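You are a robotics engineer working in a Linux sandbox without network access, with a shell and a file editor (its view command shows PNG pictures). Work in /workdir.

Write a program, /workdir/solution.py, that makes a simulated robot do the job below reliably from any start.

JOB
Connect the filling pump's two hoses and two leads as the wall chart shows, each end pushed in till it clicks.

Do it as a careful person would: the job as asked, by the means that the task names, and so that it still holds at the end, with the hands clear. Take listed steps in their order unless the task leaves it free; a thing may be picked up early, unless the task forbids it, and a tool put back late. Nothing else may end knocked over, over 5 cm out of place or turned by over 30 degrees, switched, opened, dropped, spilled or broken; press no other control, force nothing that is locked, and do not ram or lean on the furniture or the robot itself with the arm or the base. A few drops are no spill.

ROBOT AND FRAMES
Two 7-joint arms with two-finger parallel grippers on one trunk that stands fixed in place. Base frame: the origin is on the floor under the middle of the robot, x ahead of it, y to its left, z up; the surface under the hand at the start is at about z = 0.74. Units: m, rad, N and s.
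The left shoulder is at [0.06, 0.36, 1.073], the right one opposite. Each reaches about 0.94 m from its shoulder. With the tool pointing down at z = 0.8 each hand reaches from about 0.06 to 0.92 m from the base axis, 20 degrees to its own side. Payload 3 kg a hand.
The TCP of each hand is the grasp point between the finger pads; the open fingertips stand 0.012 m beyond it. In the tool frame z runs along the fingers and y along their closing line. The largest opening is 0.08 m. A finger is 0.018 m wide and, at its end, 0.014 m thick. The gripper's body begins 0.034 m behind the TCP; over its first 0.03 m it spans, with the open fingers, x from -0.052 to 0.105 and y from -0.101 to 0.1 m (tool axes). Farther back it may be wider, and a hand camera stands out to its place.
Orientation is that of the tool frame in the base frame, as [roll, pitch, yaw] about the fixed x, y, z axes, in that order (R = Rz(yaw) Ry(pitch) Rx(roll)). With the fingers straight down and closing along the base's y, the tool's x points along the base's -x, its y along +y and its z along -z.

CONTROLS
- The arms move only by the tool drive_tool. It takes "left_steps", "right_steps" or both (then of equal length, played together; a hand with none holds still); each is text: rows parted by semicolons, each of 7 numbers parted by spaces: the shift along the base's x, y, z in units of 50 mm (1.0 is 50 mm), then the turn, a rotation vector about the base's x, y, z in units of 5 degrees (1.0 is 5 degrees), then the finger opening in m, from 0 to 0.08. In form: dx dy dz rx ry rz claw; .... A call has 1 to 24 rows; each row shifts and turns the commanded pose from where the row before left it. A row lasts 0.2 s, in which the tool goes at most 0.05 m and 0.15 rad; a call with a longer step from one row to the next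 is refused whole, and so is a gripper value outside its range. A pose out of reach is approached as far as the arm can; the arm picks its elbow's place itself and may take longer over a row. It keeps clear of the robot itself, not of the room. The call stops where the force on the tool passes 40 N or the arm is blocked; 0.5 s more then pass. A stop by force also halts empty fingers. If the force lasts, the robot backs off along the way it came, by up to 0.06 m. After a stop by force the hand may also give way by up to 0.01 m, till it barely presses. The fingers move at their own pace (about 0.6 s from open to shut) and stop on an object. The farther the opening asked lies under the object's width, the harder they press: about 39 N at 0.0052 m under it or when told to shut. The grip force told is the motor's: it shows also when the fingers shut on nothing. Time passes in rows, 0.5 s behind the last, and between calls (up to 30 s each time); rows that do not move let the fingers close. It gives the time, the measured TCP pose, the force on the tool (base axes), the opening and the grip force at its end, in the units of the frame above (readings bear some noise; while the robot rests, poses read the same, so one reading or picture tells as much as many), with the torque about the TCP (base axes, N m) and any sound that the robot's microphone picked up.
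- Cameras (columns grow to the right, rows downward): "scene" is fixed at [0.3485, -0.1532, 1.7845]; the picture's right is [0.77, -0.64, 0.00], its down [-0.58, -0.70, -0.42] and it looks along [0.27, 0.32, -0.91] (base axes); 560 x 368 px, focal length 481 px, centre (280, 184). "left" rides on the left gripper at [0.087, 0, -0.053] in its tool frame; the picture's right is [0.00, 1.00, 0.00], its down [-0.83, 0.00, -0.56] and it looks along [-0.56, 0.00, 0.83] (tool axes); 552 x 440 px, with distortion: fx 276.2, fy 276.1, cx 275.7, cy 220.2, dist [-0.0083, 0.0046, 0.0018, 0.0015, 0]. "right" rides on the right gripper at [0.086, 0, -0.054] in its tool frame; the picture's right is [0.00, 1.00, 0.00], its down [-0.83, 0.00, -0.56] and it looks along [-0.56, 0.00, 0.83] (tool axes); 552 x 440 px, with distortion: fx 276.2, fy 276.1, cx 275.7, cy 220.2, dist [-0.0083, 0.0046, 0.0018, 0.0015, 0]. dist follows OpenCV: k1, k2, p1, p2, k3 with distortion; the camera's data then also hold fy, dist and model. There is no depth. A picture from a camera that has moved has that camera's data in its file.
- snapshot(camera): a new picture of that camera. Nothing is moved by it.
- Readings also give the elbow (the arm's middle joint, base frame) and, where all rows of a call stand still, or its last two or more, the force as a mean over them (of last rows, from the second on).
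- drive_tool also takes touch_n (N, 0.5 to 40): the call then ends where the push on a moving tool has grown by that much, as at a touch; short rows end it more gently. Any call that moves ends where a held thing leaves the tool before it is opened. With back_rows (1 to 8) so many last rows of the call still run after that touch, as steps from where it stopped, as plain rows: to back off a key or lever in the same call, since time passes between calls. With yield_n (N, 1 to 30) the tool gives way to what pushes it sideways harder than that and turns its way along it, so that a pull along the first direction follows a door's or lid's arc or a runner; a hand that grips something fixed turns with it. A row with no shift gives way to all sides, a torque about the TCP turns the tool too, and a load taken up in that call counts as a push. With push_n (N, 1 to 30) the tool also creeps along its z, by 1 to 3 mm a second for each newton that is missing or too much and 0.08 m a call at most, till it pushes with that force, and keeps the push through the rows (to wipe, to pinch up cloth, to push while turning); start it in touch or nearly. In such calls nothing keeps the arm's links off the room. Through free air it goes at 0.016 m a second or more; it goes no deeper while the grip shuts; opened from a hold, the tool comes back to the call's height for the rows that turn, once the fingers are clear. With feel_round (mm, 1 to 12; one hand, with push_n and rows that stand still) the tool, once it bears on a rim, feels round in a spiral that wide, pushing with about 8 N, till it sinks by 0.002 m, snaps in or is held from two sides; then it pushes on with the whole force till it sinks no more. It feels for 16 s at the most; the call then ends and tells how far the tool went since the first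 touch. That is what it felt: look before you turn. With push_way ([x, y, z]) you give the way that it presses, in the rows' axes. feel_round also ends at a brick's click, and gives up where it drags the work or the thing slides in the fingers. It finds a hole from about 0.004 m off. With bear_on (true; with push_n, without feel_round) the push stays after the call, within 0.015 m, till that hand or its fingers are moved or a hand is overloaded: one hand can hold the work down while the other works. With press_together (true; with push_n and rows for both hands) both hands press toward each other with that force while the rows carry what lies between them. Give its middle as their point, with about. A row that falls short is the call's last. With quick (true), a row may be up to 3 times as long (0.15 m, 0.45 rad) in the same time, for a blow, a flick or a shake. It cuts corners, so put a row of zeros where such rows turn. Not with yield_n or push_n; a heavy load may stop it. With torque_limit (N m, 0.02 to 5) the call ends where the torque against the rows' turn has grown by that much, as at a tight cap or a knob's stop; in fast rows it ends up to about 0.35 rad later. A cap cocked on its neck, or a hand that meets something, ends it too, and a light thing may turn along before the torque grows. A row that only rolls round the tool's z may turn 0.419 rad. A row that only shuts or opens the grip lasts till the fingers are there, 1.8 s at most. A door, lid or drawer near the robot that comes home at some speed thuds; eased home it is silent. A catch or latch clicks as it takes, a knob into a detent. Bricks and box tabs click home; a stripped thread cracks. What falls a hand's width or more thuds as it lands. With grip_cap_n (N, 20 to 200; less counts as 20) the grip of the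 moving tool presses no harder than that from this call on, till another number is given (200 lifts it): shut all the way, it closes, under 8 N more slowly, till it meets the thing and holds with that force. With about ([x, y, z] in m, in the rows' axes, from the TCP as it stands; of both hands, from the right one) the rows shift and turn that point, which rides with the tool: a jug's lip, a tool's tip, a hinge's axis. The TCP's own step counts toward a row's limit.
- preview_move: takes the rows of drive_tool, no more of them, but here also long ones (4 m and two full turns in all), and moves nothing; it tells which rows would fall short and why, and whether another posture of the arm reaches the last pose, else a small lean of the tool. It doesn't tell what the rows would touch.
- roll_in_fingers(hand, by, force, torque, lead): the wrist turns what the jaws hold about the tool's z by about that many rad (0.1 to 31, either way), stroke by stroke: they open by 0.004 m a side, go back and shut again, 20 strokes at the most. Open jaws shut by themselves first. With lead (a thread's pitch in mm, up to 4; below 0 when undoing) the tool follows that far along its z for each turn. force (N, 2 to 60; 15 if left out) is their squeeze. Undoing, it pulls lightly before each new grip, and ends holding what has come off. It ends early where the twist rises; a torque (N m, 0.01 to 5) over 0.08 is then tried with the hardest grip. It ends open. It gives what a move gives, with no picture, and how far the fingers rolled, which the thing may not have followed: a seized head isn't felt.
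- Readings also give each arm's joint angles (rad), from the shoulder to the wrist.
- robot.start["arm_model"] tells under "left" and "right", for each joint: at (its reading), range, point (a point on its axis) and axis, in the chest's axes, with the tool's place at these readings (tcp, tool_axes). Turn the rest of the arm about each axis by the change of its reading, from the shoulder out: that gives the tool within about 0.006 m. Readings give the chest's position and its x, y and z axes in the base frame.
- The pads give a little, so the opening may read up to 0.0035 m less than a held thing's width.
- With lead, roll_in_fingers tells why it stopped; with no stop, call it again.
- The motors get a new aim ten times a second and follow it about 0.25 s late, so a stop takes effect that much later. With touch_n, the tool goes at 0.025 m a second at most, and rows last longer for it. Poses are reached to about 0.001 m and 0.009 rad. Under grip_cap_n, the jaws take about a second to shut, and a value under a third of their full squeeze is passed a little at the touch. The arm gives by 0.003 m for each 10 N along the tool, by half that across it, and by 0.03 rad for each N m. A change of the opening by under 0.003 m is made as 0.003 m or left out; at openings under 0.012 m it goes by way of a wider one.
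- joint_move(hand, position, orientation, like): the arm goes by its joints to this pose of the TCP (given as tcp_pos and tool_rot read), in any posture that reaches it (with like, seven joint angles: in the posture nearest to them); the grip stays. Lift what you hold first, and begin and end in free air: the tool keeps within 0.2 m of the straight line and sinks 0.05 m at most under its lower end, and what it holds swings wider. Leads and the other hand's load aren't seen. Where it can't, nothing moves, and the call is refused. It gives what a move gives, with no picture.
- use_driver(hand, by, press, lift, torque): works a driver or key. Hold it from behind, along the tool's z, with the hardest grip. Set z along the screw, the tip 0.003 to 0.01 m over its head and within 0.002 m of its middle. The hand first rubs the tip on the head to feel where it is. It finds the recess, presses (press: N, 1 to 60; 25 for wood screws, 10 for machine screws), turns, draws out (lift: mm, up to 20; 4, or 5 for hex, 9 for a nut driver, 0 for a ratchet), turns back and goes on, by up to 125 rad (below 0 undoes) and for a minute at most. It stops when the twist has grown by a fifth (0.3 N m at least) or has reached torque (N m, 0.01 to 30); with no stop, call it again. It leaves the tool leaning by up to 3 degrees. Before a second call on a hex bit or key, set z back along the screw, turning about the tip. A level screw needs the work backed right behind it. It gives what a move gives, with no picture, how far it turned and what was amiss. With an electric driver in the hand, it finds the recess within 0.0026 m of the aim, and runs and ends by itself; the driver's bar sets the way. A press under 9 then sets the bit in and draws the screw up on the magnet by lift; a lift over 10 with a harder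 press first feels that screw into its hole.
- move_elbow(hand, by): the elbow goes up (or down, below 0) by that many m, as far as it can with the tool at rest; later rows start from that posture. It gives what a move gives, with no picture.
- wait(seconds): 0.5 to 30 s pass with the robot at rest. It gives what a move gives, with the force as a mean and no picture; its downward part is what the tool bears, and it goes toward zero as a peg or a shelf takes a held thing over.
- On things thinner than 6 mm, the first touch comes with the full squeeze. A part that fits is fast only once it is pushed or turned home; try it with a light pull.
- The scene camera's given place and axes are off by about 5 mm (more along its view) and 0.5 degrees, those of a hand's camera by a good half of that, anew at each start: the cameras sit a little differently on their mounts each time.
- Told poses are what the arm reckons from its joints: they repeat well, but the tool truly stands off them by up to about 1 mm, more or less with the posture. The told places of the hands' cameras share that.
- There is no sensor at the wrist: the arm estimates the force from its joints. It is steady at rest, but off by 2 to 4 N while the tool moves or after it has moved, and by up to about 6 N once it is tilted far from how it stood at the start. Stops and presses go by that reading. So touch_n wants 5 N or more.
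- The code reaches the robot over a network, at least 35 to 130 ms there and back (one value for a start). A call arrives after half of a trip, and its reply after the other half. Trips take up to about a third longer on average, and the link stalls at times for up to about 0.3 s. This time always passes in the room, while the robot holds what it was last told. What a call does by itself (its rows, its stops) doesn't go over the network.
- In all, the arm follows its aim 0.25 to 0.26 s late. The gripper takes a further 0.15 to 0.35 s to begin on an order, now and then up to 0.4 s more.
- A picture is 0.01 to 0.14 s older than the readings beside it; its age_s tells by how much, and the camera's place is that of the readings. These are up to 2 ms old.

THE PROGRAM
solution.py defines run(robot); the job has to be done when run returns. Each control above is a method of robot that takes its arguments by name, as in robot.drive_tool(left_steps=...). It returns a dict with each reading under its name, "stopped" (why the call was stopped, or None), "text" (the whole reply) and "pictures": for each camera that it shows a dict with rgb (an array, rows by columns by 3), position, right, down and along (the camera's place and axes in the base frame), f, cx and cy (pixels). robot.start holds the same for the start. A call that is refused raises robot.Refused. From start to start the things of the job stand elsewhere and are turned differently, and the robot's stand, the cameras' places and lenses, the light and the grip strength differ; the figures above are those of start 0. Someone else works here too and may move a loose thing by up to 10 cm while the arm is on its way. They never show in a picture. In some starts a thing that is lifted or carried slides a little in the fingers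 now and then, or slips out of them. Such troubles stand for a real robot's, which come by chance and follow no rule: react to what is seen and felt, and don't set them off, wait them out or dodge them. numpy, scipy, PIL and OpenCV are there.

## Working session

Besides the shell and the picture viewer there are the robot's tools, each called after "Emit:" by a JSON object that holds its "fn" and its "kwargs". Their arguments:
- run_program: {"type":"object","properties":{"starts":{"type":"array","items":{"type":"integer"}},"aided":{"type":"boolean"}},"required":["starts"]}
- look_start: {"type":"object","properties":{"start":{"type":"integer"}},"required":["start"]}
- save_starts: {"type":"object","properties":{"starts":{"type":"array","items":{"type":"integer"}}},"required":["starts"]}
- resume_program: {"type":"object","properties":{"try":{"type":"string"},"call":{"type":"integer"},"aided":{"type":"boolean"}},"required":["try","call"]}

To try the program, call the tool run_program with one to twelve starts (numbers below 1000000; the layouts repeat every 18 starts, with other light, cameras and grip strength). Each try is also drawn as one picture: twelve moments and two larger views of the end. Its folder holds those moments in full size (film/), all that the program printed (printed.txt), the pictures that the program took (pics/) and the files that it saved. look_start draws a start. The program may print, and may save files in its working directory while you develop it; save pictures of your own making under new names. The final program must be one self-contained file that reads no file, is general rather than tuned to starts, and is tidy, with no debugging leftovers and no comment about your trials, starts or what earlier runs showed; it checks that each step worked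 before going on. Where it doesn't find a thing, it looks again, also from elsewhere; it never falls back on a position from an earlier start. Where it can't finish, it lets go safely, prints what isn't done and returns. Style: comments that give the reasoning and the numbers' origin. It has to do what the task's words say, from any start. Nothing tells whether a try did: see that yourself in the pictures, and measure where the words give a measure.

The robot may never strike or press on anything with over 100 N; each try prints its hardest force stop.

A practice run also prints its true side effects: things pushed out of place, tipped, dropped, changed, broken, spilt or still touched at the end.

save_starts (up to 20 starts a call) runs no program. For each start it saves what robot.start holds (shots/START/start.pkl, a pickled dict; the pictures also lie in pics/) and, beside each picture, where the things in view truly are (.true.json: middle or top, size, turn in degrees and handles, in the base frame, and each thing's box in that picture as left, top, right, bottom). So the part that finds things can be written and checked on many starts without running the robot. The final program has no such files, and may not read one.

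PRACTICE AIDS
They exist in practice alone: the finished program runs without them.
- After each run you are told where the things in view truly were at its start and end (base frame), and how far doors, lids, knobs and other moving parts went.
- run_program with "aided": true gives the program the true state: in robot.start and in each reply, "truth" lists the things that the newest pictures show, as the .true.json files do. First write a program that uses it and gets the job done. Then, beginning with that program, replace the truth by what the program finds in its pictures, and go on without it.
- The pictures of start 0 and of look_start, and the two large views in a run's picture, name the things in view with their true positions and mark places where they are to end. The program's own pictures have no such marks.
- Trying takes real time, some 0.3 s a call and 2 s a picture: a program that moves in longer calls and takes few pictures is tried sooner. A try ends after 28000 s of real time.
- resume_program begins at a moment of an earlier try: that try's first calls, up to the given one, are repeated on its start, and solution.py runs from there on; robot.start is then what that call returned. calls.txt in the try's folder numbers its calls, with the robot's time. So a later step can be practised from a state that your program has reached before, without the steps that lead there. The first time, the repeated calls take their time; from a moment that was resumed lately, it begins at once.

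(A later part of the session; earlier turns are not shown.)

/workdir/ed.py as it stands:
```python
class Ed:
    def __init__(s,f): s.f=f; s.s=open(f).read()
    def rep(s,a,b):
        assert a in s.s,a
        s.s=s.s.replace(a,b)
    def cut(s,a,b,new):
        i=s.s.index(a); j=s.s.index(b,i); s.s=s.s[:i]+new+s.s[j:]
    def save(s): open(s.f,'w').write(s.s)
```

```bash
cd /workdir && sed -n 960,1250p solution.py
```

```text
        return all(socket.taken for socket in self.sockets)

    def name_holes(self, holes):
        can, unit, pump, box, nozzle = self.devices
        places = {}
        for device in (unit, box, nozzle, can, pump):
            wanted = [socket for socket in device.sockets if not socket.taken]
            found = [place for place, colour, _ in holes if colour == device.face_colour]
            if device.face_colour == "grey":
                left, right = (places.get(d.sockets[0], d.sockets[0].place)[1] for d in (unit, box))
                low, high = (left + 0.06, left + 0.3) if device is can else (right + 0.05, left - 0.05)
                found = [place for place in found if low < place[1] < high]
            found = sorted(found[:len(wanted)], key=lambda place: -place[1])
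            if len(found) < len(wanted):
                return None
            pitches = np.diff([device.sockets.index(socket) for socket in wanted]) * PORT_PITCH
            if any(abs(np.linalg.norm(a - b) - pitch) > 0.006 for a, b, pitch in zip(found, found[1:], pitches)):
                return None
            places.update(zip(wanted, found))
        return places

    def survey(self, again=0):
        """Map the bench from four places above its front; each time `again`, from a little elsewhere."""
        # The pictures then join midway between sockets, and not where a cord hangs in the air.
        views = self.sweep(self.face_x - BENCH_DEPTH + 0.08 + 0.015 * again, BENCH_Z + 0.29, np.radians(6),
                           self.middle_y + np.array([0.125, 0.375]) + 0.025 * again * (-1) ** again, 0.50)
        self.bench = Bench(sum(views.values(), []), self.cords, self.face_x, self.middle_y)

    # ------------------------------------------------------------ the hands' places

    def hand_for(self, y):
        return self.hands[0] if y > 0.05 else self.hands[1]

    def above(self, place, rotation):
        """A pose in free air from which the hand can go straight down toward `place`."""
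        limit = (self.face_x or place[0] + 0.05) - 0.16
        return np.array([min(place[0], limit), place[1], HIGH]), rotation

    def rise(self, hand):
        """Back up to free air, and out of any cramped posture."""
        top = self.above(hand.position, hand.rotation)
        hand.move(*top)
        if hand.position[2] < HIGH - 0.06:      # it met something, or a joint's end
            hand.move(np.append(hand.position[:2], HIGH), attitude(0, 0), step=CAREFUL)
        if hand.position[2] > HIGH - 0.06:
            pose = top[0], attitude(0, 0)
            hand.jump(pose, hand.arm.posture([pose])[1])

    def make_way(self, worker):
        for hand in self.hands:
            pose = np.array([0.36, 0.52 * hand.side, 1.06]), attitude(0, 0)
            if hand is not worker and not hand.is_at(pose[0], 0.02):
                hand.move(*pose)
                hand.make_sure(pose)

    # ------------------------------------------------------------ the devices

    def line_up(self):
        """Slide all devices square against the rail, and learn where their faces then are."""
        self.find_sockets()
        front = {device: device.middle[0] for device in self.devices}
        for device in self.devices:
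            device.stood_at = device.middle
        loose = list(self.devices)
        for force in PUSHES:
            while loose:
                # The palm is wider than a device, so none may be pushed far behind its neighbours.
                device = min(loose, key=front.get)
                index = self.devices.index(device)
                beside = [d for d in self.devices[max(index - 1, 0):index + 2] if d is not device and d in loose]
                limit = min([front[d] + (0.016 if d.tall else 0.032) for d in beside] + [front[device] + 0.13])
                before = front[device]
                front[device], stopped = self.push(device, before, limit, force)
                if stopped or not before + 0.003 < front[device] < device.stood_at[0] + 0.12:
                    loose.remove(device)
            # One that stopped short of the others has caught on something: it gets another push.
            self.face_x = float(np.median(list(front.values())))
            loose = [device for device in self.devices if front[device] < self.face_x - 0.003]
            if not loose:
                break
            self.find_sockets()
        else:
            raise GiveUp("the devices would not line up at the rail")
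        self.keep_in_line()
        self.middle_y = np.mean([device.middle[1] for device in self.devices])

    def keep_in_line(self):
        """Look at the sockets, and push back any device that stands off the rail."""
        for force in PUSHES + (None,):
            self.find_sockets()
            # Seen from above, a socket's x is good to about 3 mm.
            strays = {socket.device for socket in self.sockets if socket.place[0] < self.face_x - 0.005}
            if not (strays and force):
                break
            for device in sorted(strays, key=lambda device: device.middle[0]):
                front = self.push(device, min(socket.place[0] for socket in device.sockets), self.face_x + 0.012, force)[0]
                for socket in device.sockets:
                    socket.place[0] = front
        for socket in self.sockets:
            socket.place[0] = self.face_x

    def push(self, device, front, limit, force):
        """Push a device back with a fingertip to each side of its middle. Returns (its face's x, whether it stopped)."""
        # They meet the face at the sockets' height, too low to tip the can, or else just over the plugs.
        lead = 0.0146       # of the fingertips ahead of the TCP
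        plugged = any(socket.taken for socket in device.sockets)
        start = np.array([front - lead - 0.022, device.middle[1], SOCKET_Z + (0.042 if plugged else 0.018)])
        end = np.append(limit - lead, start[1:])
        hand = self.hand_for(start[1])
        way = [(place, self.steepest_lean(hand, place)) for place in (start, end)]
        top = self.above(*way[0])
        self.make_way(hand)
        hand.enter([top] + way)
        hand.opening = 0.03
        hand.move(*way[0], step=CAREFUL)
        if not hand.is_at(start):
            self.rise(hand)
            return front, False
        hand.move(*way[1], step=0.003, touch_n=force)
        result = hand.position[0] + lead, hand.stopped
        hand.shift(np.array([-0.03, 0, 0.01]))
        hand.move(*top)
        return result

    def steepest_lean(self, hand, place):
        """From 37 degrees on, the fingertips lead all else on the hand; near its shoulder the wrist can't bend so far."""
        leans = [attitude(0, tilt) for tilt in np.radians([42, 40, 38, 36, 33, 30])]
        return next((lean for lean in leans if hand.arm.posture([(place, lean)])[0] > 0.05), leans[-1])

    def put_back(self):
        """Draw devices that were slid far forward again by their plugs, to within 0.04 of where they stood."""
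        offsets = {device: device.middle - device.stood_at for device in self.devices}
        pulls = {device: back - np.sqrt(max(0.036 ** 2 - aside ** 2, 0)) for device, (back, aside, _) in offsets.items()}
        far = [device for device in self.devices if pulls[device] > 0.008 and np.linalg.norm(offsets[device]) > 0.044]
        # The palm passes over a low neighbour that already stands forward, but not over a tall one.
        for device in sorted(far, key=lambda device: (device.tall, pulls[device])):
            socket = device.sockets[len(device.sockets) // 2]
            hand, square = self.hand_for(socket.place[1]), attitude(0, TILT)
            place, pull = socket.place + SEATED, -pulls[device] * X
            way = [self.above(place, square), (place + [-0.03, 0, 0.06], square), (place, square)]
            self.make_way(hand)
            hand.enter(way + [(place + pull, square)])
            hand.opening = 0.03 if device.tall else 0.045       # after a drag, a low one's place is less sure
            hand.move(*way[1], step=CAREFUL)
            hand.move(*way[2], step=0.01)
            hand.set_fingers(0)
            if self.holds_plug(hand, socket.cord) and self.draw(hand, socket, pull):
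                for moved in device.sockets:
                    moved.place = moved.place + pull
            self.leave_socket(hand, socket)

    def draw(self, hand, socket, pull):
        """Pull a device along by the seated plug in the hand. Returns whether the plug held."""
        # A plug creeps out under 7 N. With the device's front lifted, even a heavy one slides at half of that.
        seated, lift = hand.position.copy(), (0.005 if socket.device.tall else 0.003) * Z
        pops = hand.pops
        hand.shift(lift, step=0.002)
        count = int(np.linalg.norm(pull) / 0.008) + 1       # a pin that gives way is then still in its hole
        for _ in range(count):
            hand.shift(pull / count, step=0.002)
            if hand.pops > pops:
                print(f"The {socket.device.name} stays at the rail: its plug gave way when it was drawn forward.")
                socket.device.stood_at = socket.device.middle
                hand.shift(-lift, step=0.002)
                self.push_home(hand, socket, seated)
                return False
        hand.shift(-lift, step=0.002)
        return True

    # ------------------------------------------------------------ choosing

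    def fits(self, grip):
        """Whether the hand can come straight down to the grip without meeting a device or a seated plug."""
        rotation = grip.rotation
        if (grip.place + HAND_CORNERS @ rotation.T)[:, 0].max() > self.face_x - 0.007:
            return False
        seated = np.reshape([socket.place - out * X for socket in self.sockets if socket.taken
                             for out in (0.01, 0.025, 0.04, 0.055)], (-1, 3))
        return all(distance_to_hand(seated, grip.place + up * Z, rotation) > 0.014 for up in (0, 0.02, 0.04))

    def is_open_to(self, grip):
        """Whether the grip fits, hasn't failed before, and leaves the low camera clear of loose plugs."""
        loose = np.reshape([plug.centre + along * heading(plug.yaw) for plug in sum(self.bench.plugs.values(), [])
                            for along in (-0.012, 0, 0.012) if np.linalg.norm(plug.centre - grip.place) > 0.07], (-1, 3))
        return self.fits(grip) and distance_to_hand(loose, grip.place, grip.rotation) > 0.008 and not any(
            np.linalg.norm(grip.place - old.place) < 0.006 and abs(np.sin(grip.yaw - old.yaw)) < 0.2
            and grip.raised == old.raised for old in self.failed_grips)

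    def on_bare_bench(self, cord, grip):
        """The grip, opened so that the fingers land on bare bench with no other cord between them; or None."""
        others = self.bench.others(cord)
        anything = np.maximum(others, self.bench.maps[cord])
        for opening in grip.opening + np.array([0.006, 0, 0.014, 0.024]):
            if not (opening > 0.07 or self.bench.covered(others, grip.place, grip.yaw, TIPS, (0, opening / 2))
                    or self.bench.covered(anything, grip.place, grip.yaw, TIPS, (opening / 2, opening / 2 + 0.016))):
                return replace(grip, opening=opening) if self.is_open_to(grip) else None
        return None

    def raised(self, cord, grip):
        """The grip with the fingertips just above the cords under them (leads 4 mm, hoses 7 mm); or None."""
        under = [other for other, image in self.bench.whole.items() if other is not cord
                 and self.bench.covered(image, grip.place, grip.yaw, TIPS, (0, grip.opening / 2 + 0.016))]
        grip = replace(grip, raised=0.0075 if any(other.is_hose for other in under) else 0.0045)
        return grip if self.is_open_to(grip) else None

    def true_grips(self, plug):
        """Grips from which the plug can go straight into its socket: it must lie flat on the bench."""
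        for skew in np.radians([0, 15, -15]) if self.bench.lies_flat(plug) else ():     # the pads turn it square
            grip = self.on_bare_bench(plug.cord, true_grip(plug, skew))
            if grip:
                yield grip

    def rough_grips(self, plug):
        """Grips that only serve to move the plug: on its body or on the cord, the nearest first."""
        cord = plug.cord
        body = [] if plug.unseen else [(0.0, plug.centre, plug.yaw)]
        # A hose's thick body slips out of pads that meet it more than 25 degrees askew.
        choices = [(behind + 0.05 * abs(skew), behind, place, yaw, skew, False)
                   for behind, place, yaw in body + self.bench.trace(plug)[1::2]
                   for skew in np.radians([0, 25, -25, 45, -45, 60, -60]) if behind or abs(skew) < (0.5 if cord.is_hose else 0.8)]
        # A body stands higher than any cord, so it can also be caught from just above its neighbours.
        choices += [(0.11 + 0.05 * abs(skew), *hold, skew, True) for hold in body for skew in np.radians([0, 25, -25])]
        choices = [(cost + 0.08 * sum(np.linalg.norm(old.place - place) < 0.02 for old in self.failed_grips), behind, place, *rest)
                   for cost, behind, place, *rest in choices]
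        for cost, behind, place, yaw, skew, raised in sorted(choices, key=lambda choice: choice[0]):
            opening = (cord.radius if behind else 2 * cord.radius) / np.cos(skew) + 0.022 * abs(np.tan(skew)) + 0.008
            for flip in (0, np.pi):
                grips = [Grip(np.append(place[:2], BENCH_Z + tip_depth(tilt)), wrap(yaw + skew + flip), tilt, opening,
                              behind, yaw, skew, cost=cost) for tilt in np.radians([8, 26])]
                grips = (self.raised(cord, grip) if raised else self.on_bare_bench(cord, grip) for grip in grips)
                yield from islice(filter(None, grips), 1)

    def way_to_socket(self, grip, socket):
        """Poses from a grip to the socket: up, out to where the palm can swing, across, in."""
        square = attitude(0, TILT)
        place, lane = np.append(grip.place[:2], CARRY), np.array([self.face_x - 0.085, socket.place[1], CARRY])
        poses = [(place, grip.rotation)]
        if place[0] > self.face_x - TURN_ROOM and abs(grip.yaw) > 0.6:
            place = np.append(self.face_x - TURN_ROOM, place[1:])
            poses.append((place, grip.rotation))
        # The turn is ended close to the socket, so that the cord's bow stays well on the bench.
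        middle = place + 0.6 * (lane - place)
        middle[0] = min(middle[0], self.face_x - TURN_ROOM)
        return poses + [(middle, attitude(0.4 * grip.yaw, TILT)), (lane, square), (socket.place + SEATED, square)]

    def way_to_lane(self, grip, plug, outer):
        """Poses that lift a loose cord till it hangs free and lay it along the bench, its outer plug at `outer`; or None."""
        cord = plug.cord
        side = np.copysign(1, np.sin(grip.along))       # it is let down the same way round as it lay
        hanging = cord.length + BODY - grip.behind      # from the hand to the far plug's middle
        low = outer - (grip.behind if side == cord.side else hanging) * cord.side * Y
        end = Grip(np.append(low[:2], grip.place[2]), grip.yaw + wrap(side * np.pi / 2 - grip.along - grip.skew / 2), grip.tilt, grip.opening)
        if not self.fits(end):
            return None
        # Going up it leans toward the bench's middle, so whatever is dragged along stays on the bench.
        top = np.array([self.face_x - 0.19, 0.7 * grip.place[1] + 0.3 * self.middle_y, BENCH_Z + hanging + 0.07])
        # A cord leaves the hand level and is stiff: its far plug hangs a quarter of its length behind.
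        # From where that touches, the hand sinks about as fast as it goes on, and the plug tips over.
        touch = end.place - 0.78 * hanging * side * Y + (hanging - 0.02) * Z
        return [(grip.place + 0.05 * Z, grip.rotation), (top, grip.rotation), (np.append(touch[:2], top[2]), end.rotation),
                (touch, end.rotation), (end.place + 0.04 * Z, end.rotation), (end.place, end.rotation)]

    def way_to_spot(self, grip, plug, spot, yaw):
        """Poses that take a roughly held plug to a spot, or None."""
        turn = wrap(yaw - plug.yaw)
        low = spot + Rotation.from_euler("Z", turn).apply(grip.place - plug.centre)
        low[0] = min(low[0], self.face_x - TURN_ROOM)
        # Shutting on a skew, the pads turn the cord toward their own line.
        end = Grip(low, grip.yaw + wrap(turn - grip.skew / 2), grip.tilt, grip.opening)
        if not self.fits(end):
            return None
        up = (0.045 + min(grip.behind, 0.1) / 2) * Z
        out = np.append(min(grip.place[0], self.face_x - TURN_ROOM), grip.place[1:])
        return [(grip.place + up, grip.rotation), (out + up, grip.rotation), (low + up, end.rotation), (low, end.rotation)]

    def who_can(self, grip, onward):
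        """The hand that can make the grip and go on through the poses, with its whole way; or None."""
        poses = [self.above(grip.place, grip.rotation), (grip.place + 0.13 * Z, grip.rotation), (grip.place, grip.rotation)] + onward
        first = self.hand_for((grip.place[1] + onward[-1][0][1]) / 2)
        best = 0.08, None
        for hand in sorted(self.hands, key=lambda hand: hand is not first):
            best = max(best, (hand.arm.posture(poses)[0], hand), key=lambda choice: choice[0])
            if best[0] > 0.2:
                break
        return best[1] and (best[1], poses)

    def can_go_on(self, plug):
        """Whether a plug that lay so could be taken straight to its socket."""
        grip = true_grip(plug)
        return (self.fits(replace(grip, place=grip.place + 0.01 * X))
                and bool(self.who_can(grip, self.way_to_socket(grip, plug.cord.open_sockets[0]))))
```

```bash
cd /workdir && sed -n 1250,1527p solution.py
```

```text
                and bool(self.who_can(grip, self.way_to_socket(grip, plug.cord.open_sockets[0]))))

    def good_spots(self, cord, near):
        return (spot for spot in islice(self.bench.free_spots(cord, near), 30) if self.can_go_on(Plug(cord, *spot)))

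    def next_step(self):
        """Handle one plug or cord by the step of least cost that the arms can make. Returns whether there was one.

        A cord is only plugged in while nothing lies on it, and is then finished at once; otherwise
        its second end would wind round another cord. Leads go before hoses, whose wide loops would
        cover them, and the front hose goes first, as the other's bow could sweep it off the bench."""
        crossings = self.bench.crossings()
        steps = []
        for cord in filter(lambda cord: cord.open_sockets, self.cords):
            found = self.bench.plugs[cord] or [self.bench.infer_plug(cord)]
            if found[0] is None:
                continue
            late = 2 * (cord.misses // 3) + cord.is_hose * (0.5 + 0.5 * (np.mean([plug.centre[0] for plug in found]) - self.face_x + 0.3))
            late += 0.025 * self.would_bury(cord)
            covered = cord not in crossings or any(on_top for _, _, on_top in crossings[cord])
            if cord.anchor or not covered or cord.lifts >= 3:       # by then it only seems covered
                late -= 1 if cord.anchor else 0.1 * bool(cord.lifts)
                steps += [(late, self.try_to_connect, found[0]), (late + 0.02, self.try_to_move, found[0])]
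            for plug in found if not cord.anchor else ():
                for grip in islice(self.rough_grips(plug), 12):
                    start = grip.behind if plug is found[0] else cord.length + BODY - grip.behind
                    risk = risk_of_lift(crossings[cord], start) if cord in crossings else 0.3
                    if grip.behind < cord.length / 2:
                        steps.append((late + 0.05 + grip.cost + risk, self.try_to_lift, plug, grip))
        return any(step(*things) for _, step, *things in sorted(steps, key=lambda step: step[0]))

    def would_bury(self, cord):
        """Whether a lead's finished loop, which reaches 0.15 out from the faces, would lie on the other lead's plug."""
        low, high = sorted(socket.place[1] for socket in cord.sockets)
        return not cord.is_hose and any(low - 0.04 < plug.centre[1] < high + 0.04 and plug.centre[0] > self.face_x - 0.18
                                        for other in self.cords if other is not cord and not other.is_hose
                                        for plug in self.bench.plugs[other])

    def try_to_connect(self, plug):
        for grip in self.true_grips(plug):
            plan = self.who_can(grip, self.way_to_socket(grip, plug.cord.open_sockets[0]))
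            if plan:
                self.connect(*plan, grip, plug)
                return True
        return False

    def try_to_move(self, plug):
        spots = list(islice(self.good_spots(plug.cord, plug.centre), 4))
        for grip in islice(self.rough_grips(plug), 24):
            for spot, yaw in spots:
                way = self.way_to_spot(grip, plug, spot, yaw)
                plan = way and self.who_can(grip, way)
                if plan:
                    print(f"{plug.cord.name}: moving a plug to a free spot")
                    plug.cord.spots.append(spot)
                    self.relocate(*plan, grip, plug)
                    return True
        return False

    def try_to_lift(self, plug, grip):
        for outer in self.bench.free_lanes(plug.cord)[:20:5]:
            way = self.way_to_lane(grip, plug, outer)
            plan = way and self.who_can(grip, way)
            if plan:
                print(f"{plug.cord.name}: lifting it clear of the others")
                plug.cord.lifts += self.relocate(*plan, grip, plug)
                return True
        return False

    # ------------------------------------------------------------ handling the plugs

    def hover(self, hand, poses, grip):
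        """Come down over a grip. Returns the pictures taken on the way, or none if something is in the way."""
        self.make_way(hand)
        hand.enter(poses)
        hand.opening = grip.opening
        views = []
        for height in (0.13, 0.08, 0.04):
            hand.move(grip.place + height * Z, grip.rotation, step=CAREFUL)
            if hand.stopped:
                self.rise(hand)
                self.keep_in_line()
                return []
            views.append(hand.look())
        return views

    def touch_down(self, hand, place, rotation):
        """Lower the fingertips onto the bench. Returns whether they got there."""
        hand.move(place + 0.012 * Z, rotation, step=0.005, touch_n=6)
        for _ in range(2):      # the force reading is rough enough to stop a move in free air
            hand.move(place - 0.005 * Z, rotation, step=0.002, touch_n=5)
            if hand.position[2] < place[2] + 0.002:
                return True
        return False

    def grasp(self, hand, grip):
        """Shut on what is at the grip. Returns how far the TCP is above the bench, or None."""
        if not self.touch_down(hand, grip.place, grip.rotation):
            return None
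        bench = hand.position[2] - tip_depth(grip.tilt)
        hand.shift(0.001 * Z)
        hand.set_fingers(0)
        return hand.position[2] - bench

    def let_go(self, hand, width):
        """Open just enough not to push anything aside; above the cords open wider, so that nothing stays caught."""
        hand.set_fingers(max(hand.gap, width) + 0.010)
        hand.shift(0.009 * Z, step=0.005)
        hand.set_fingers(0.045)
        hand.shift(0.05 * Z, step=0.02)
        self.rise(hand)

    def holds(self, hand):
        return hand.gap > 0.0012

    def holds_plug(self, hand, cord):
        return abs(hand.gap - 2 * cord.radius) < 0.0016

    def carry(self, hand, poses):
        """Take what the hand holds through the poses. Returns whether it got there."""
        for pose in poses:
            hand.move(*pose, step=0.03, smooth=True)
            if not (self.holds(hand) and hand.is_at(pose[0], 0.015)):
                return False
        return True

    def comes_free(self, hand, cord, low, up, away):
        """Raise a cord through the poses. If it snags on one that is plugged in, it is put back and False returned."""
        hand.move(*up, step=CAREFUL, rest=3)
        if away[0][2] <= up[0][2] or not any(socket.taken for socket in self.sockets):
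            hand.move(*away, step=0.03, smooth=True)
            return True
        slack = hand.force
        for _ in range(3):
            # A light device rears up at about 5 N. In motion the reading may drift as much; at rest it is steadier.
            hand.move(*away, touch_n=5 + cord.snags)
            if not hand.stopped:
                return True
            hand.shift(np.zeros(3), rest=3)
            if np.linalg.norm(hand.force - slack) > 3:
                break
        print(f"{cord.name}: it has snagged, putting it down again")
        cord.snags += 1
        hand.move(*up, step=0.01)
        self.touch_down(hand, *low)
        return False

    def relocate(self, hand, poses, grip, plug):
        """Take a cord by a rough grip and lay it down at the last pose. Returns whether it got there."""
        cord = plug.cord
        spot = np.append(grip.place[:2], BENCH_Z + cord.radius / 2) + lattice(*[np.arange(-0.004, 0.0041, 0.001)] * 2, 0)
        if not any(likeness(view.sample(view.rgb, spot) / np.median(view.rgb[:280], (0, 1)), cord, 1).max() > 0.5
                   for view in self.hover(hand, poses, grip)[:1]):
            self.failed_grips.append(grip)
            self.rise(hand)     # it has been moved: survey again
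            return False
        if grip.raised:
            hand.move(grip.place + (grip.raised + 0.001) * Z, grip.rotation, step=0.003, touch_n=6)
            hand.set_fingers(0)
        # Wider than the plug, the fingers have caught a neighbour as well.
        held = self.holds_plug(hand, cord) if grip.raised else self.grasp(hand, grip) and 0.0012 < hand.gap < 2 * cord.radius + 0.002
        free = bool(held) and self.comes_free(hand, cord, *poses[2:5])
        arrived = free and self.carry(hand, poses[5:-1])
        if arrived:
            self.touch_down(hand, *poses[-1])
            hand.shift(0.001 * Z)
        else:
            self.failed_grips.append(grip)
            if free:
                self.lay_down(hand, cord)
        self.let_go(hand, 0.008)
        return arrived

    def connect(self, hand, poses, grip, plug):
        cord, socket = plug.cord, plug.cord.open_sockets[0]
        print(f"{cord.name}: taking a plug to {socket.name}")
        seen = plug.refined(self.hover(hand, poses, grip), self.cords)
        if not seen.is_real or np.linalg.norm(seen.centre - plug.centre) > 0.008:
            self.failed_grips.append(grip)
            return self.rise(hand)      # it has been moved: survey again
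        grip.place = true_grip(seen).place
        grip.yaw += wrap(seen.yaw - plug.yaw)
        way = self.way_to_socket(grip, socket)
        height = self.grasp(hand, grip)
        if height is None or not self.holds_plug(hand, cord):
            self.failed_grips.append(grip)
            return self.let_go(hand, 2 * cord.radius)
        # From the TCP to the middle of the body's front, with the hand turned toward the devices.
        front = np.array([(seen.centre - hand.position) @ heading(seen.yaw) + BODY / 2, 0, cord.radius - height])
        if self.carry(hand, way[:-1]) and self.holds_plug(hand, cord) and self.plug_in(hand, socket, front):
            socket.taken = True
            cord.spots.clear()
            print(f"{cord.name}: clicked into {socket.name}")
            return self.leave_socket(hand, socket)
        cord.misses += 1
        self.lay_down(hand, cord)
        self.let_go(hand, 2 * cord.radius)
        self.keep_in_line()

    def leave_socket(self, hand, socket):
        hand.set_fingers(2 * socket.cord.radius + 0.010)
        hand.shift(np.array([-0.015, 0, 0.04]))
        self.rise(hand)

    def plug_in(self, hand, socket, front):
        """Find the hole with the pin and push the plug home. Returns whether it clicked."""
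        cord, square = socket.cord, attitude(0, TILT)
        # With the hand 22 mm low, the camera sees the socket over the plug, between the fingers.
        hand.move(socket.place - front - (cord.pin + 0.02) * X - 0.022 * Z, square, step=0.02)
        hole = sight_hole(hand.look(), socket.place - 0.001 * X)
        if hole is None:
            return False
        home = np.array([self.face_x, hole[1] + 0.0004, hole[2]]) - front
        start = home - (cord.pin + 0.005) * X
        # A hole takes a pin from about 2 mm off, and under a push too light to twist the plug in the
        # fingers the pin goes at least 3 mm in. As its place in the fingers is only known to 3 mm,
        # a doubtful depth is compared with that of a touch well beside the hole.
        face = np.inf
        for offset in 0.001 * np.array([0 * Y, 6 * Y, 0 * Y, 2.5 * Z, -2.5 * Z, 2 * Y, -2 * Y, 5 * Z, -5 * Z]):
            hand.settle(start + offset, square)
            hand.shift(0.012 * X, step=0.002, touch_n=9)
            depth = hand.position[0] - home[0] + cord.pin
            if depth > min(0.0045, face + 0.002):
                # Going back toward the hole's own height on the way in turns a slanting plug toward level.
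                if self.push_home(hand, socket, home + offset * [1, 1, 0.3]):
                    return True
                break
            face = min(face, depth)
            hand.shift((start[0] - hand.position[0]) * X, step=0.01)
            if not self.holds_plug(hand, cord):
                break
        hand.shift((start[0] - 0.005 - hand.position[0]) * X, step=0.003)
        return False

    def push_home(self, hand, socket, home):
        """Push a plug whose pin is in the hole till it clicks, the TCP then being at `home`. Returns whether it did."""
        square = attitude(0, TILT)
        for force in (24, 27, 27):      # the plugs take 15 to 20 N
            # The arm gives by 7 mm under that push.
            hand.move(home + 0.007 * X, square, step=0.002, touch_n=force)
            if hand.clicked or hand.rock(np.array([self.face_x + 0.004, home[1], SOCKET_Z]), force):
                return True
            # A plug that jams stands 6 mm out. It stays there when let go, and loses any twist it had in the fingers.
            home = np.array([self.face_x, home[1], SOCKET_Z]) + SEATED
            hand.set_fingers(2 * socket.cord.radius + 0.006)
            hand.move(home - 0.006 * X, square, step=0.002)
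            hand.set_fingers(0)
            if not self.holds_plug(hand, socket.cord):
                break
        return False

    def lay_down(self, hand, cord):
        """Put what the hand still holds on a free spot, where it will lie flat for a new grip."""
        if self.holds(hand):
            lane = np.array([min(hand.position[0], self.face_x - TURN_ROOM), hand.position[1], CARRY])
            hand.move(lane, step=0.02)
            below = Grip(np.append(lane[:2], BENCH_Z + tip_depth(TILT)), 0.0, TILT, 0.0)
            ends = (true_grip(Plug(cord, *spot)) for spot in self.good_spots(cord, below.place))
            end = next((end for end in ends if hand.arm.follow(hand.joints, [(end.place + 0.05 * Z, end.rotation),
                                                                             (end.place, end.rotation)])[0] > 0.05), below)
            hand.move(end.place + 0.05 * Z, end.rotation, step=0.02)
            self.touch_down(hand, end.place, end.rotation)
            hand.shift(0.001 * Z)


def run(robot):
    job = Job(robot)
    try:
        job.work()
    except (GiveUp, robot.Refused) as reason:
        print("Stopped:", reason)
    for hand in job.hands:
        if hand.position[2] < HIGH - 0.06:
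            job.let_go(hand, 0.016)
    job.make_way(None)
    for socket in job.sockets:
        if not socket.taken:
            print(f"Not done: the {socket.cord.name} is not in {socket.name}.")
```

View /workdir/runs/030_start221/film.png

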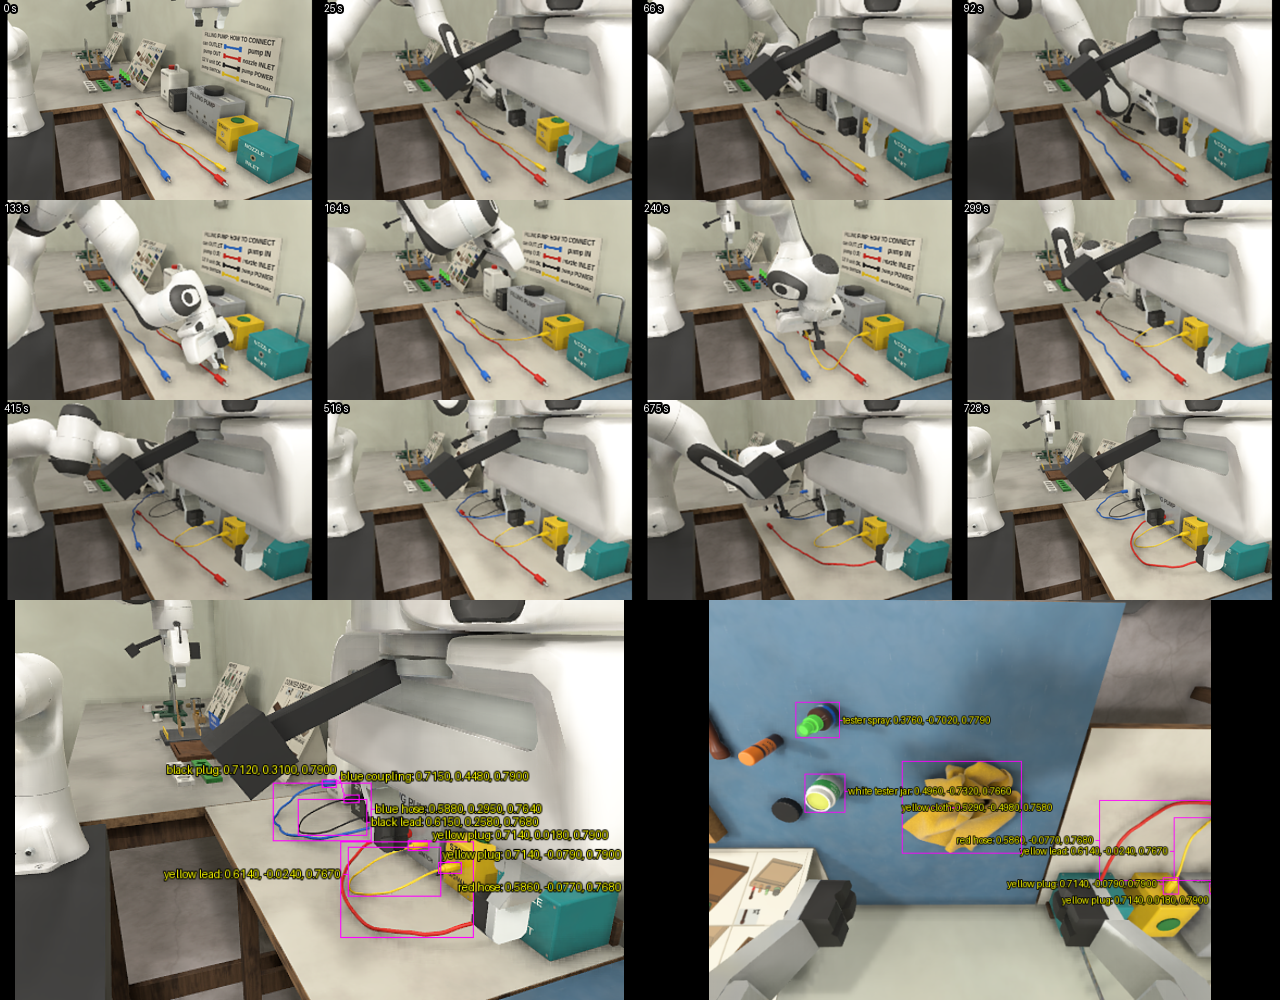

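```bash
cd /workdir && ls runs/030_start221 runs/030_start221/film && ls runs/030_start221/pics | tail -20 && cat mont.py && cat t53.py
```

```text
runs/030_start221:
calls.txt
film
film.png
pics
printed.txt
solution.py

runs/030_start221/film:
00_0s.png
01_25s.png
02_66s.png
03_92s.png
04_133s.png
05_164s.png
06_240s.png
07_299s.png
08_415s.png
09_516s.png
10_675s.png
11_728s.png
486_left.json
486_left.png
487_right.json
487_right.png
489_left.json
489_left.png
490_right.json
490_right.png
492_left.json
492_left.png
493_right.json
493_right.png
495_left.json
495_left.png
496_right.json
496_right.png
498_left.json
498_left.png
499_right.json
499_right.png
import sys,numpy as np
from PIL import Image,ImageDraw
def mont(files,out,cols=3,scale=1.0,labels=None):
    ims=[Image.open(f).convert('RGB') if isinstance(f,str) else Image.fromarray(f) for f in files]
    w=max(i.width for i in ims);h=max(i.height for i in ims)
    w=int(w*scale);h=int(h*scale)
    rows=(len(ims)+cols-1)//cols
    M=Image.new('RGB',(w*cols,h*rows))
    for k,i in enumerate(ims):
        i=i.resize((int(i.width*scale),int(i.height*scale)),Image.LANCZOS)
        lab=labels[k] if labels else (files[k][-28:] if isinstance(files[k],str) else str(k))
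        d=ImageDraw.Draw(i); d.rectangle([0,0,6*len(lab)+4,11],fill=(0,0,0)); d.text((2,0),lab,fill=(255,255,0))
        M.paste(i,((k%cols)*w,(k//cols)*h))
    M.save(out)
if __name__=='__main__':
    mont(sys.argv[4:],sys.argv[1],int(sys.argv[2]),float(sys.argv[3]))
import pickle,glob,sys,numpy as np,re
for run in sorted(sum((glob.glob('runs/'+p+'*') for p in sys.argv[1:]),[])):
    log=pickle.load(open(run+'/log.pkl','rb'))
    for i,(n,k,d) in enumerate(log):
        s=d.get('stopped')
        if s and 'as much as was asked' not in s:
            h='left' if 'left_steps' in k else 'right'
            print(run[5:],i,{a:b for a,b in k.items() if 'steps' not in a and a not in('about','push_way')},s[:110],np.round(d[h+'_tcp_pos'],3),np.round(d[h+'_ft_force']))
        if 'refused' in d: print(run[5:],i,n,'REFUSED',d['refused'][:100])
        for l in d.get('text','').splitlines():
            if l.startswith('heard') and 'snap' not in l and 'click' not in l: print(run[5:],i,l[:120])
```

```bash
cd /workdir && F=""; for s in 221 216 217; do d=runs/030_start$s/pics; F="$F $(ls $d/*_right.png | sort -t/ -k4 -n | tail -1) $(ls $d/*_right.png | sort -t/ -k4 -n | tail -2 | head -1)"; done; echo $F; python3 mont.py v/d.png 2 1.1 $F
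```

```text
runs/030_start221/pics/499_right.png runs/030_start221/pics/496_right.png runs/030_start216/pics/644_right.png runs/030_start216/pics/641_right.png runs/030_start217/pics/522_right.png runs/030_start217/pics/519_right.png
```

View /workdir/v/d.png

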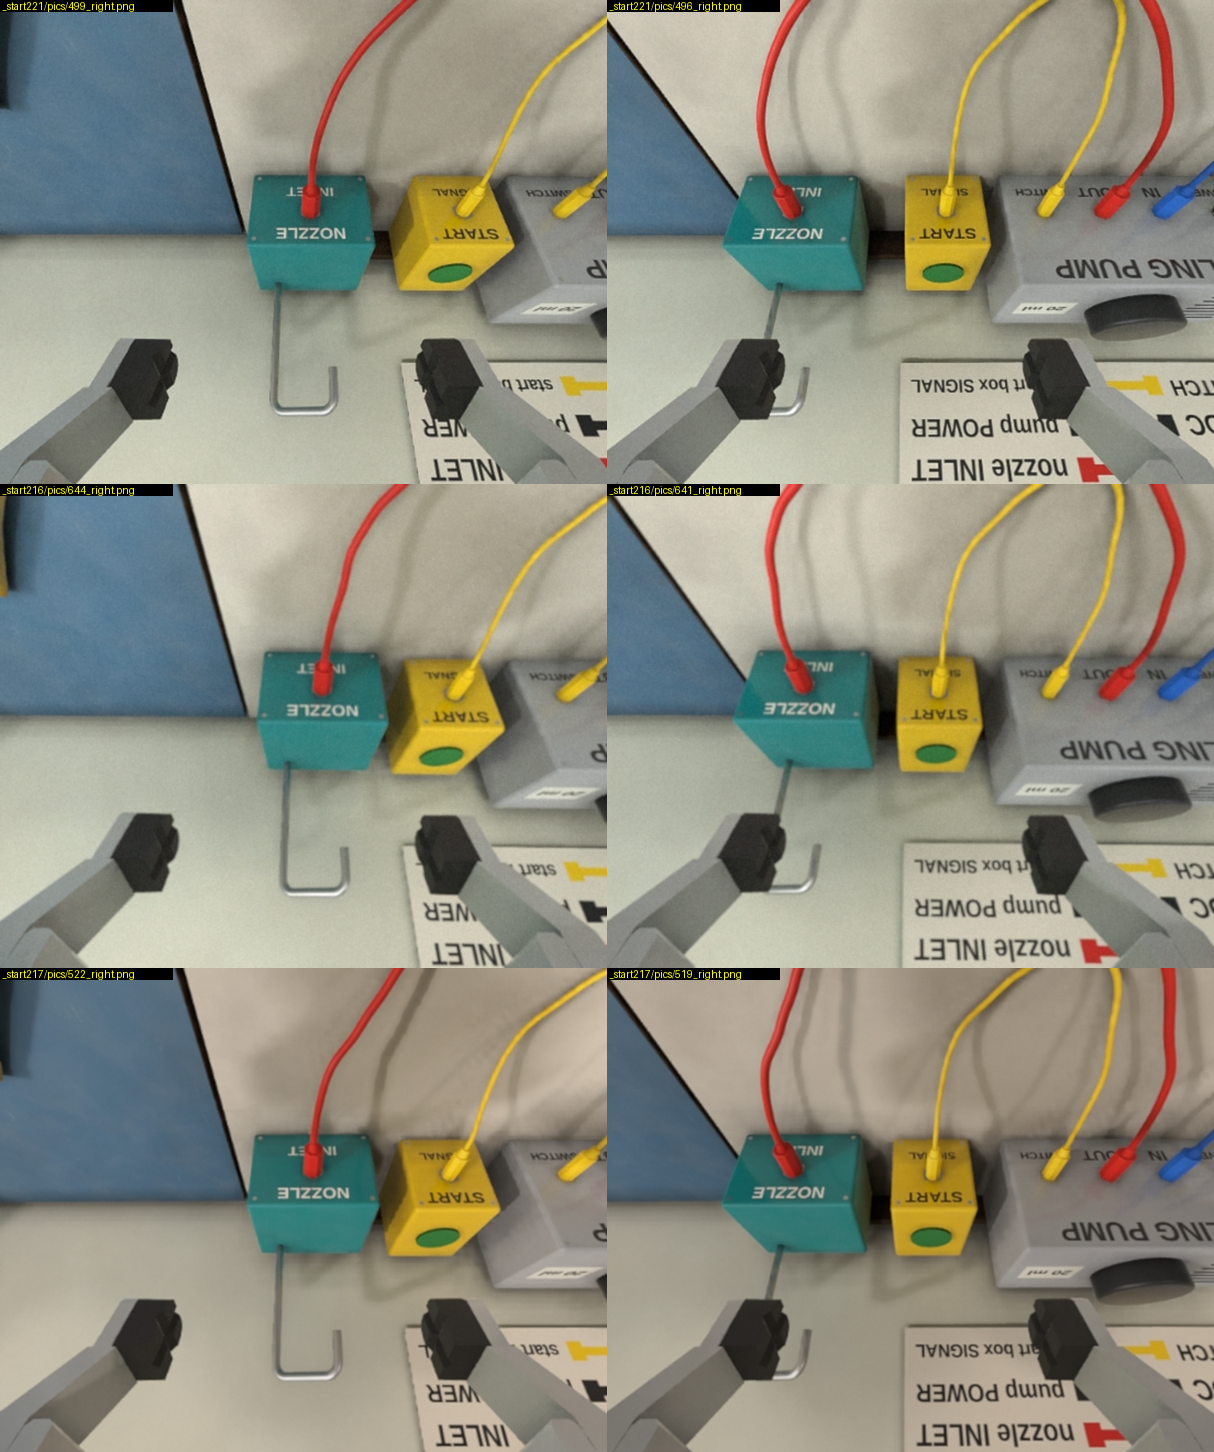

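```bash
cd /workdir && head -5 runs/030_start217/calls.txt | cut -c1-300; for s in 217 218 223; do echo == $s; grep -n -i -E "stop|force|heard|thud" runs/030_start$s/calls.txt | cut -c1-220 | head -12; done
```

```text
1 2.2 s drive_tool
2 2.4 s snapshot
3 2.5 s snapshot
4 3.7 s drive_tool
5 3.9 s snapshot
== 217
== 218
== 223
```

```bash
cd /workdir && python3 t53.py 027 028 | cut -c1-260; cat mk.py | head -60; cat calls.py
```

```text
027_start83 312 {'touch_n': 5} stopped in row 8 (left hand): the force on the tool passed its limit at 40 N (the readings are from after the  [0.59  0.151 0.754] [ 1. -1.  0.]
027_start84 30 joint_move REFUSED it found no way there; nothing moved
027_start85 343 {'touch_n': 5} stopped in row 8 (left hand): the force on the tool passed its limit at 40 N (the readings are from after the  [0.58  0.109 0.755] [-2. -0.  1.]
027_start89 866 heard: pop
027_start89 870 heard: pop
027_start89 884 heard: thud
027_start89 1513 {} stopped in row 1 (right hand): the force on the tool passed its limit at 40 N (the readings are from after the [0.646 0.026 0.768] [ 1.  2. -4.]
027_start89 3158 heard: thud
028_start92 74 heard: thud
028_start92 187 {} stopped in row 1 (left hand): the force on the tool passed its limit at 40 N (the readings are from after the  [0.568 0.025 0.766] [-1. -1.  0.]
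028_start93 25 joint_move REFUSED it found no way there; nothing moved
028_start94 43 joint_move REFUSED it found no way there; nothing moved
028_start95 137 {'touch_n': 5} stopped in row 9 (right hand): the force on the tool passed its limit at 40 N (the readings are from after the [ 0.505 -0.044  0.755] [-0.  1.  2.]
from ed import Ed
e=Ed('sol.py')
e.rep("        crossings = self.bench.crossings()\n","        crossings = self.bench.crossings()\n        self.on_crossings(crossings)\n")
e.rep("        if self.carry(hand, way[:-1]) and","        self.on_grasp(hand, seen, front)\n        if self.carry(hand, way[:-1]) and")
e.rep("            hand.settle(start + offset, square)\n","            hand.settle(start + offset, square)\n            self.on_aim(hand, socket, hole, front)\n")
e.rep("        arrived = free and self.carry(","        free and self.on_way(hand, poses[4])\n        arrived = free and self.carry(")
e.rep("            if np.linalg.norm(hand.force - slack) > 3:","            print('   guard stop', hand.position*1e3, hand.force - slack)\n            if np.linalg.norm(hand.force - slack) > 3:")
open('solution.py','w').write(e.s+open('tail.py').read())
import sys,rec,numpy as np
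log=rec.load('runs/'+sys.argv[1]); a,b=int(sys.argv[2]),int(sys.argv[3])
for i in range(a,min(b,len(log))):
    n,k,d=log[i]
    if n in('snapshot','preview_move'): continue
    h='left' if 'left_steps' in k or k.get('hand')=='left' else 'right'
    if 'refused' in d: print(i,n,'REFUSED',d['refused'][:200]); continue
    print(i,n[:5],h[0],np.round(np.array(d[h+'_tcp_pos'])*1e3),np.round(np.degrees(d[h+'_tool_rot'])),'F',np.round(d[h+'_ft_force']),'gap %.1f'%(d[h+'_finger_gap']*1e3),k.get('touch_n',''),(d['stopped'] or '')[:110],*[l[:60] for l in d['text'].splitlines() if l.startswith('heard')])
```

```bash
cd /workdir && awk 'length>120 {print FNR": "length": "$0}' sol.py; cat ed.py
```

```text
210: 125:                 moved = self.solve((here[0] + part * shift, Rotation.from_rotvec(part * turn).as_matrix() @ here[1]), joints)
343: 126:     count = int(max(max(np.linalg.norm(shift) / step, np.linalg.norm(turn) / turn_step) for shift, turn in ways.values())) + 1
456: 124:     return np.select([b < 0.55 * g, (r < 0.6 * g) & (b < 1.4 * g), rgb.max(-1) < 0.45], ["yellow", "teal", "black"], "grey")
482: 123:     return sorted(((grid[i, j], face_colour(views, grid[i, j]), score[i, j]) for i, j in peaks), key=lambda hole: -hole[2])
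514: 128:         between = cv2.morphologyEx(np.uint8(like > 0.85), cv2.MORPH_CLOSE, cv2.getStructuringElement(cv2.MORPH_ELLIPSE, (9, 9)))
616: 122:         self.plugs = {cord: sorted(self.find_plugs(cord), key=lambda plug: -cord.side * plug.centre[1]) for cord in cords}
619: 121:             ends = [socket.place for socket in cord.sockets if socket.taken] + [plug.centre for plug in self.plugs[cord]]
645: 124:         patches = ndimage.label(cv2.blur(np.float32(colour_name(self.with_faces) == device.face_colour), (70, 20)) > 0.5)[0]
678: 123:             return self.read(image, places[:, None] + (a * heading(yaws) + b * heading(yaws + np.pi / 2))[..., :2]).mean(0)
691: 131:             scores[(np.abs(away @ heading(yaws[way])[:2]) < 0.03) & (np.abs(away @ heading(yaws[way] + np.pi / 2)[:2]) < 0.01)] = 0
714: 122:         return self.read(image, place + a[..., None] * heading(yaw) + b[..., None] * heading(yaw + np.pi / 2)).max() > 0.5
725: 121:         It is the cheapest way, where a cell costs 1 in the cord's colour, `hidden` under another cord and 33 if bare."""
735: 126:         graph = sparse.diags([length * (cost.flat[step:] + cost.flat[:-step]) for step, length in steps.items()], list(steps))
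740: 122:             long = np.pad((pieces > 0) & (np.bincount(pieces.ravel())[pieces] > 150), ((0, 0), (1, 1)))     # 4 cm of lead
784: 125:         spots = lattice(self.face_x - np.arange(0.14, 0.261, 0.01), self.middle_y + cord.side * np.arange(0.2, 0.351, 0.015),
896: 123:         """A cord that is pulled taut drags a light device off the rail, or its plug comes out. Returns whether one did."""
918: 123:             drive({hand: (place - hand.position, turn_between(hand.rotation, rotation)) for hand, place in places.items()})
941: 122:             places = self.name_holes([hole for hole in find_holes(views) if hole[0][0] < (self.face_x or np.inf) + 0.015])
957: 121:             if socket.taken and score > least and colour == socket.device.face_colour and place[0] < self.face_x + 0.015:
1055: 123:                 front = self.push(device, min(socket.place[0] for socket in device.sockets), self.face_x + 0.012, force)[0]
1062: 121:         """Push a device back with a fingertip to each side of its middle. Returns (its face's x, whether it stopped)."""
1085: 122:         """From 37 degrees on, the fingertips lead all else on the hand; near its shoulder the wrist can't bend so far."""
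1092: 121:         pulls = {device: back - np.sqrt(max(0.036 ** 2 - aside ** 2, 0)) for device, (back, aside, _) in offsets.items()}
1143: 121:                             for along in (-0.012, 0, 0.012) if np.linalg.norm(plug.centre - grip.place) > 0.07], (-1, 3))
1179: 130:                    for skew in np.radians([0, 25, -25, 45, -45, 60, -60]) if behind or abs(skew) < (0.5 if cord.is_hose else 0.8)]
1182: 131:         choices = [(cost + 0.08 * sum(np.linalg.norm(old.place - place) < 0.02 for old in self.failed_grips), behind, place, *rest)
1206: 125:         """Poses that lift a loose cord till it hangs free and lay it along the bench, its outer plug at `outer`; or None."""
1211: 142:         end = Grip(np.append(low[:2], grip.place[2]), grip.yaw + wrap(side * np.pi / 2 - grip.along - grip.skew / 2), grip.tilt, grip.opening)
1219: 123:         return [(grip.place + 0.05 * Z, grip.rotation), (top, grip.rotation), (np.append(touch[:2], top[2]), end.rotation),
1233: 123:         return [(grip.place + up, grip.rotation), (out + up, grip.rotation), (low + up, end.rotation), (low, end.rotation)]
1237: 133:         poses = [self.above(grip.place, grip.rotation), (grip.place + 0.13 * Z, grip.rotation), (grip.place, grip.rotation)] + onward
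1267: 138:             late = 2 * (cord.misses // 3) + cord.is_hose * (0.5 + 0.5 * (np.mean([plug.centre[0] for plug in found]) - self.face_x + 0.3))
1284: 121:         return not cord.is_hose and any(low - 0.04 < plug.centre[1] < high + 0.04 and plug.centre[0] > self.face_x - 0.18
1400: 121:         spot = np.append(grip.place[:2], BENCH_Z + cord.radius / 2) + lattice(*[np.arange(-0.004, 0.0041, 0.001)] * 2, 0)
1410: 133:         held = self.holds_plug(hand, cord) if grip.raised else self.grasp(hand, grip) and 0.0012 < hand.gap < 2 * cord.radius + 0.002
1509: 123:                                                                              (end.place, end.rotation)])[0] > 0.05), below)
class Ed:
    def __init__(s,f): s.f=f; s.s=open(f).read()
    def rep(s,a,b):
        assert a in s.s,a
        s.s=s.s.replace(a,b)
    def cut(s,a,b,new):
        i=s.s.index(a); j=s.s.index(b,i); s.s=s.s[:i]+new+s.s[j:]
    def save(s): open(s.f,'w').write(s.s)
```

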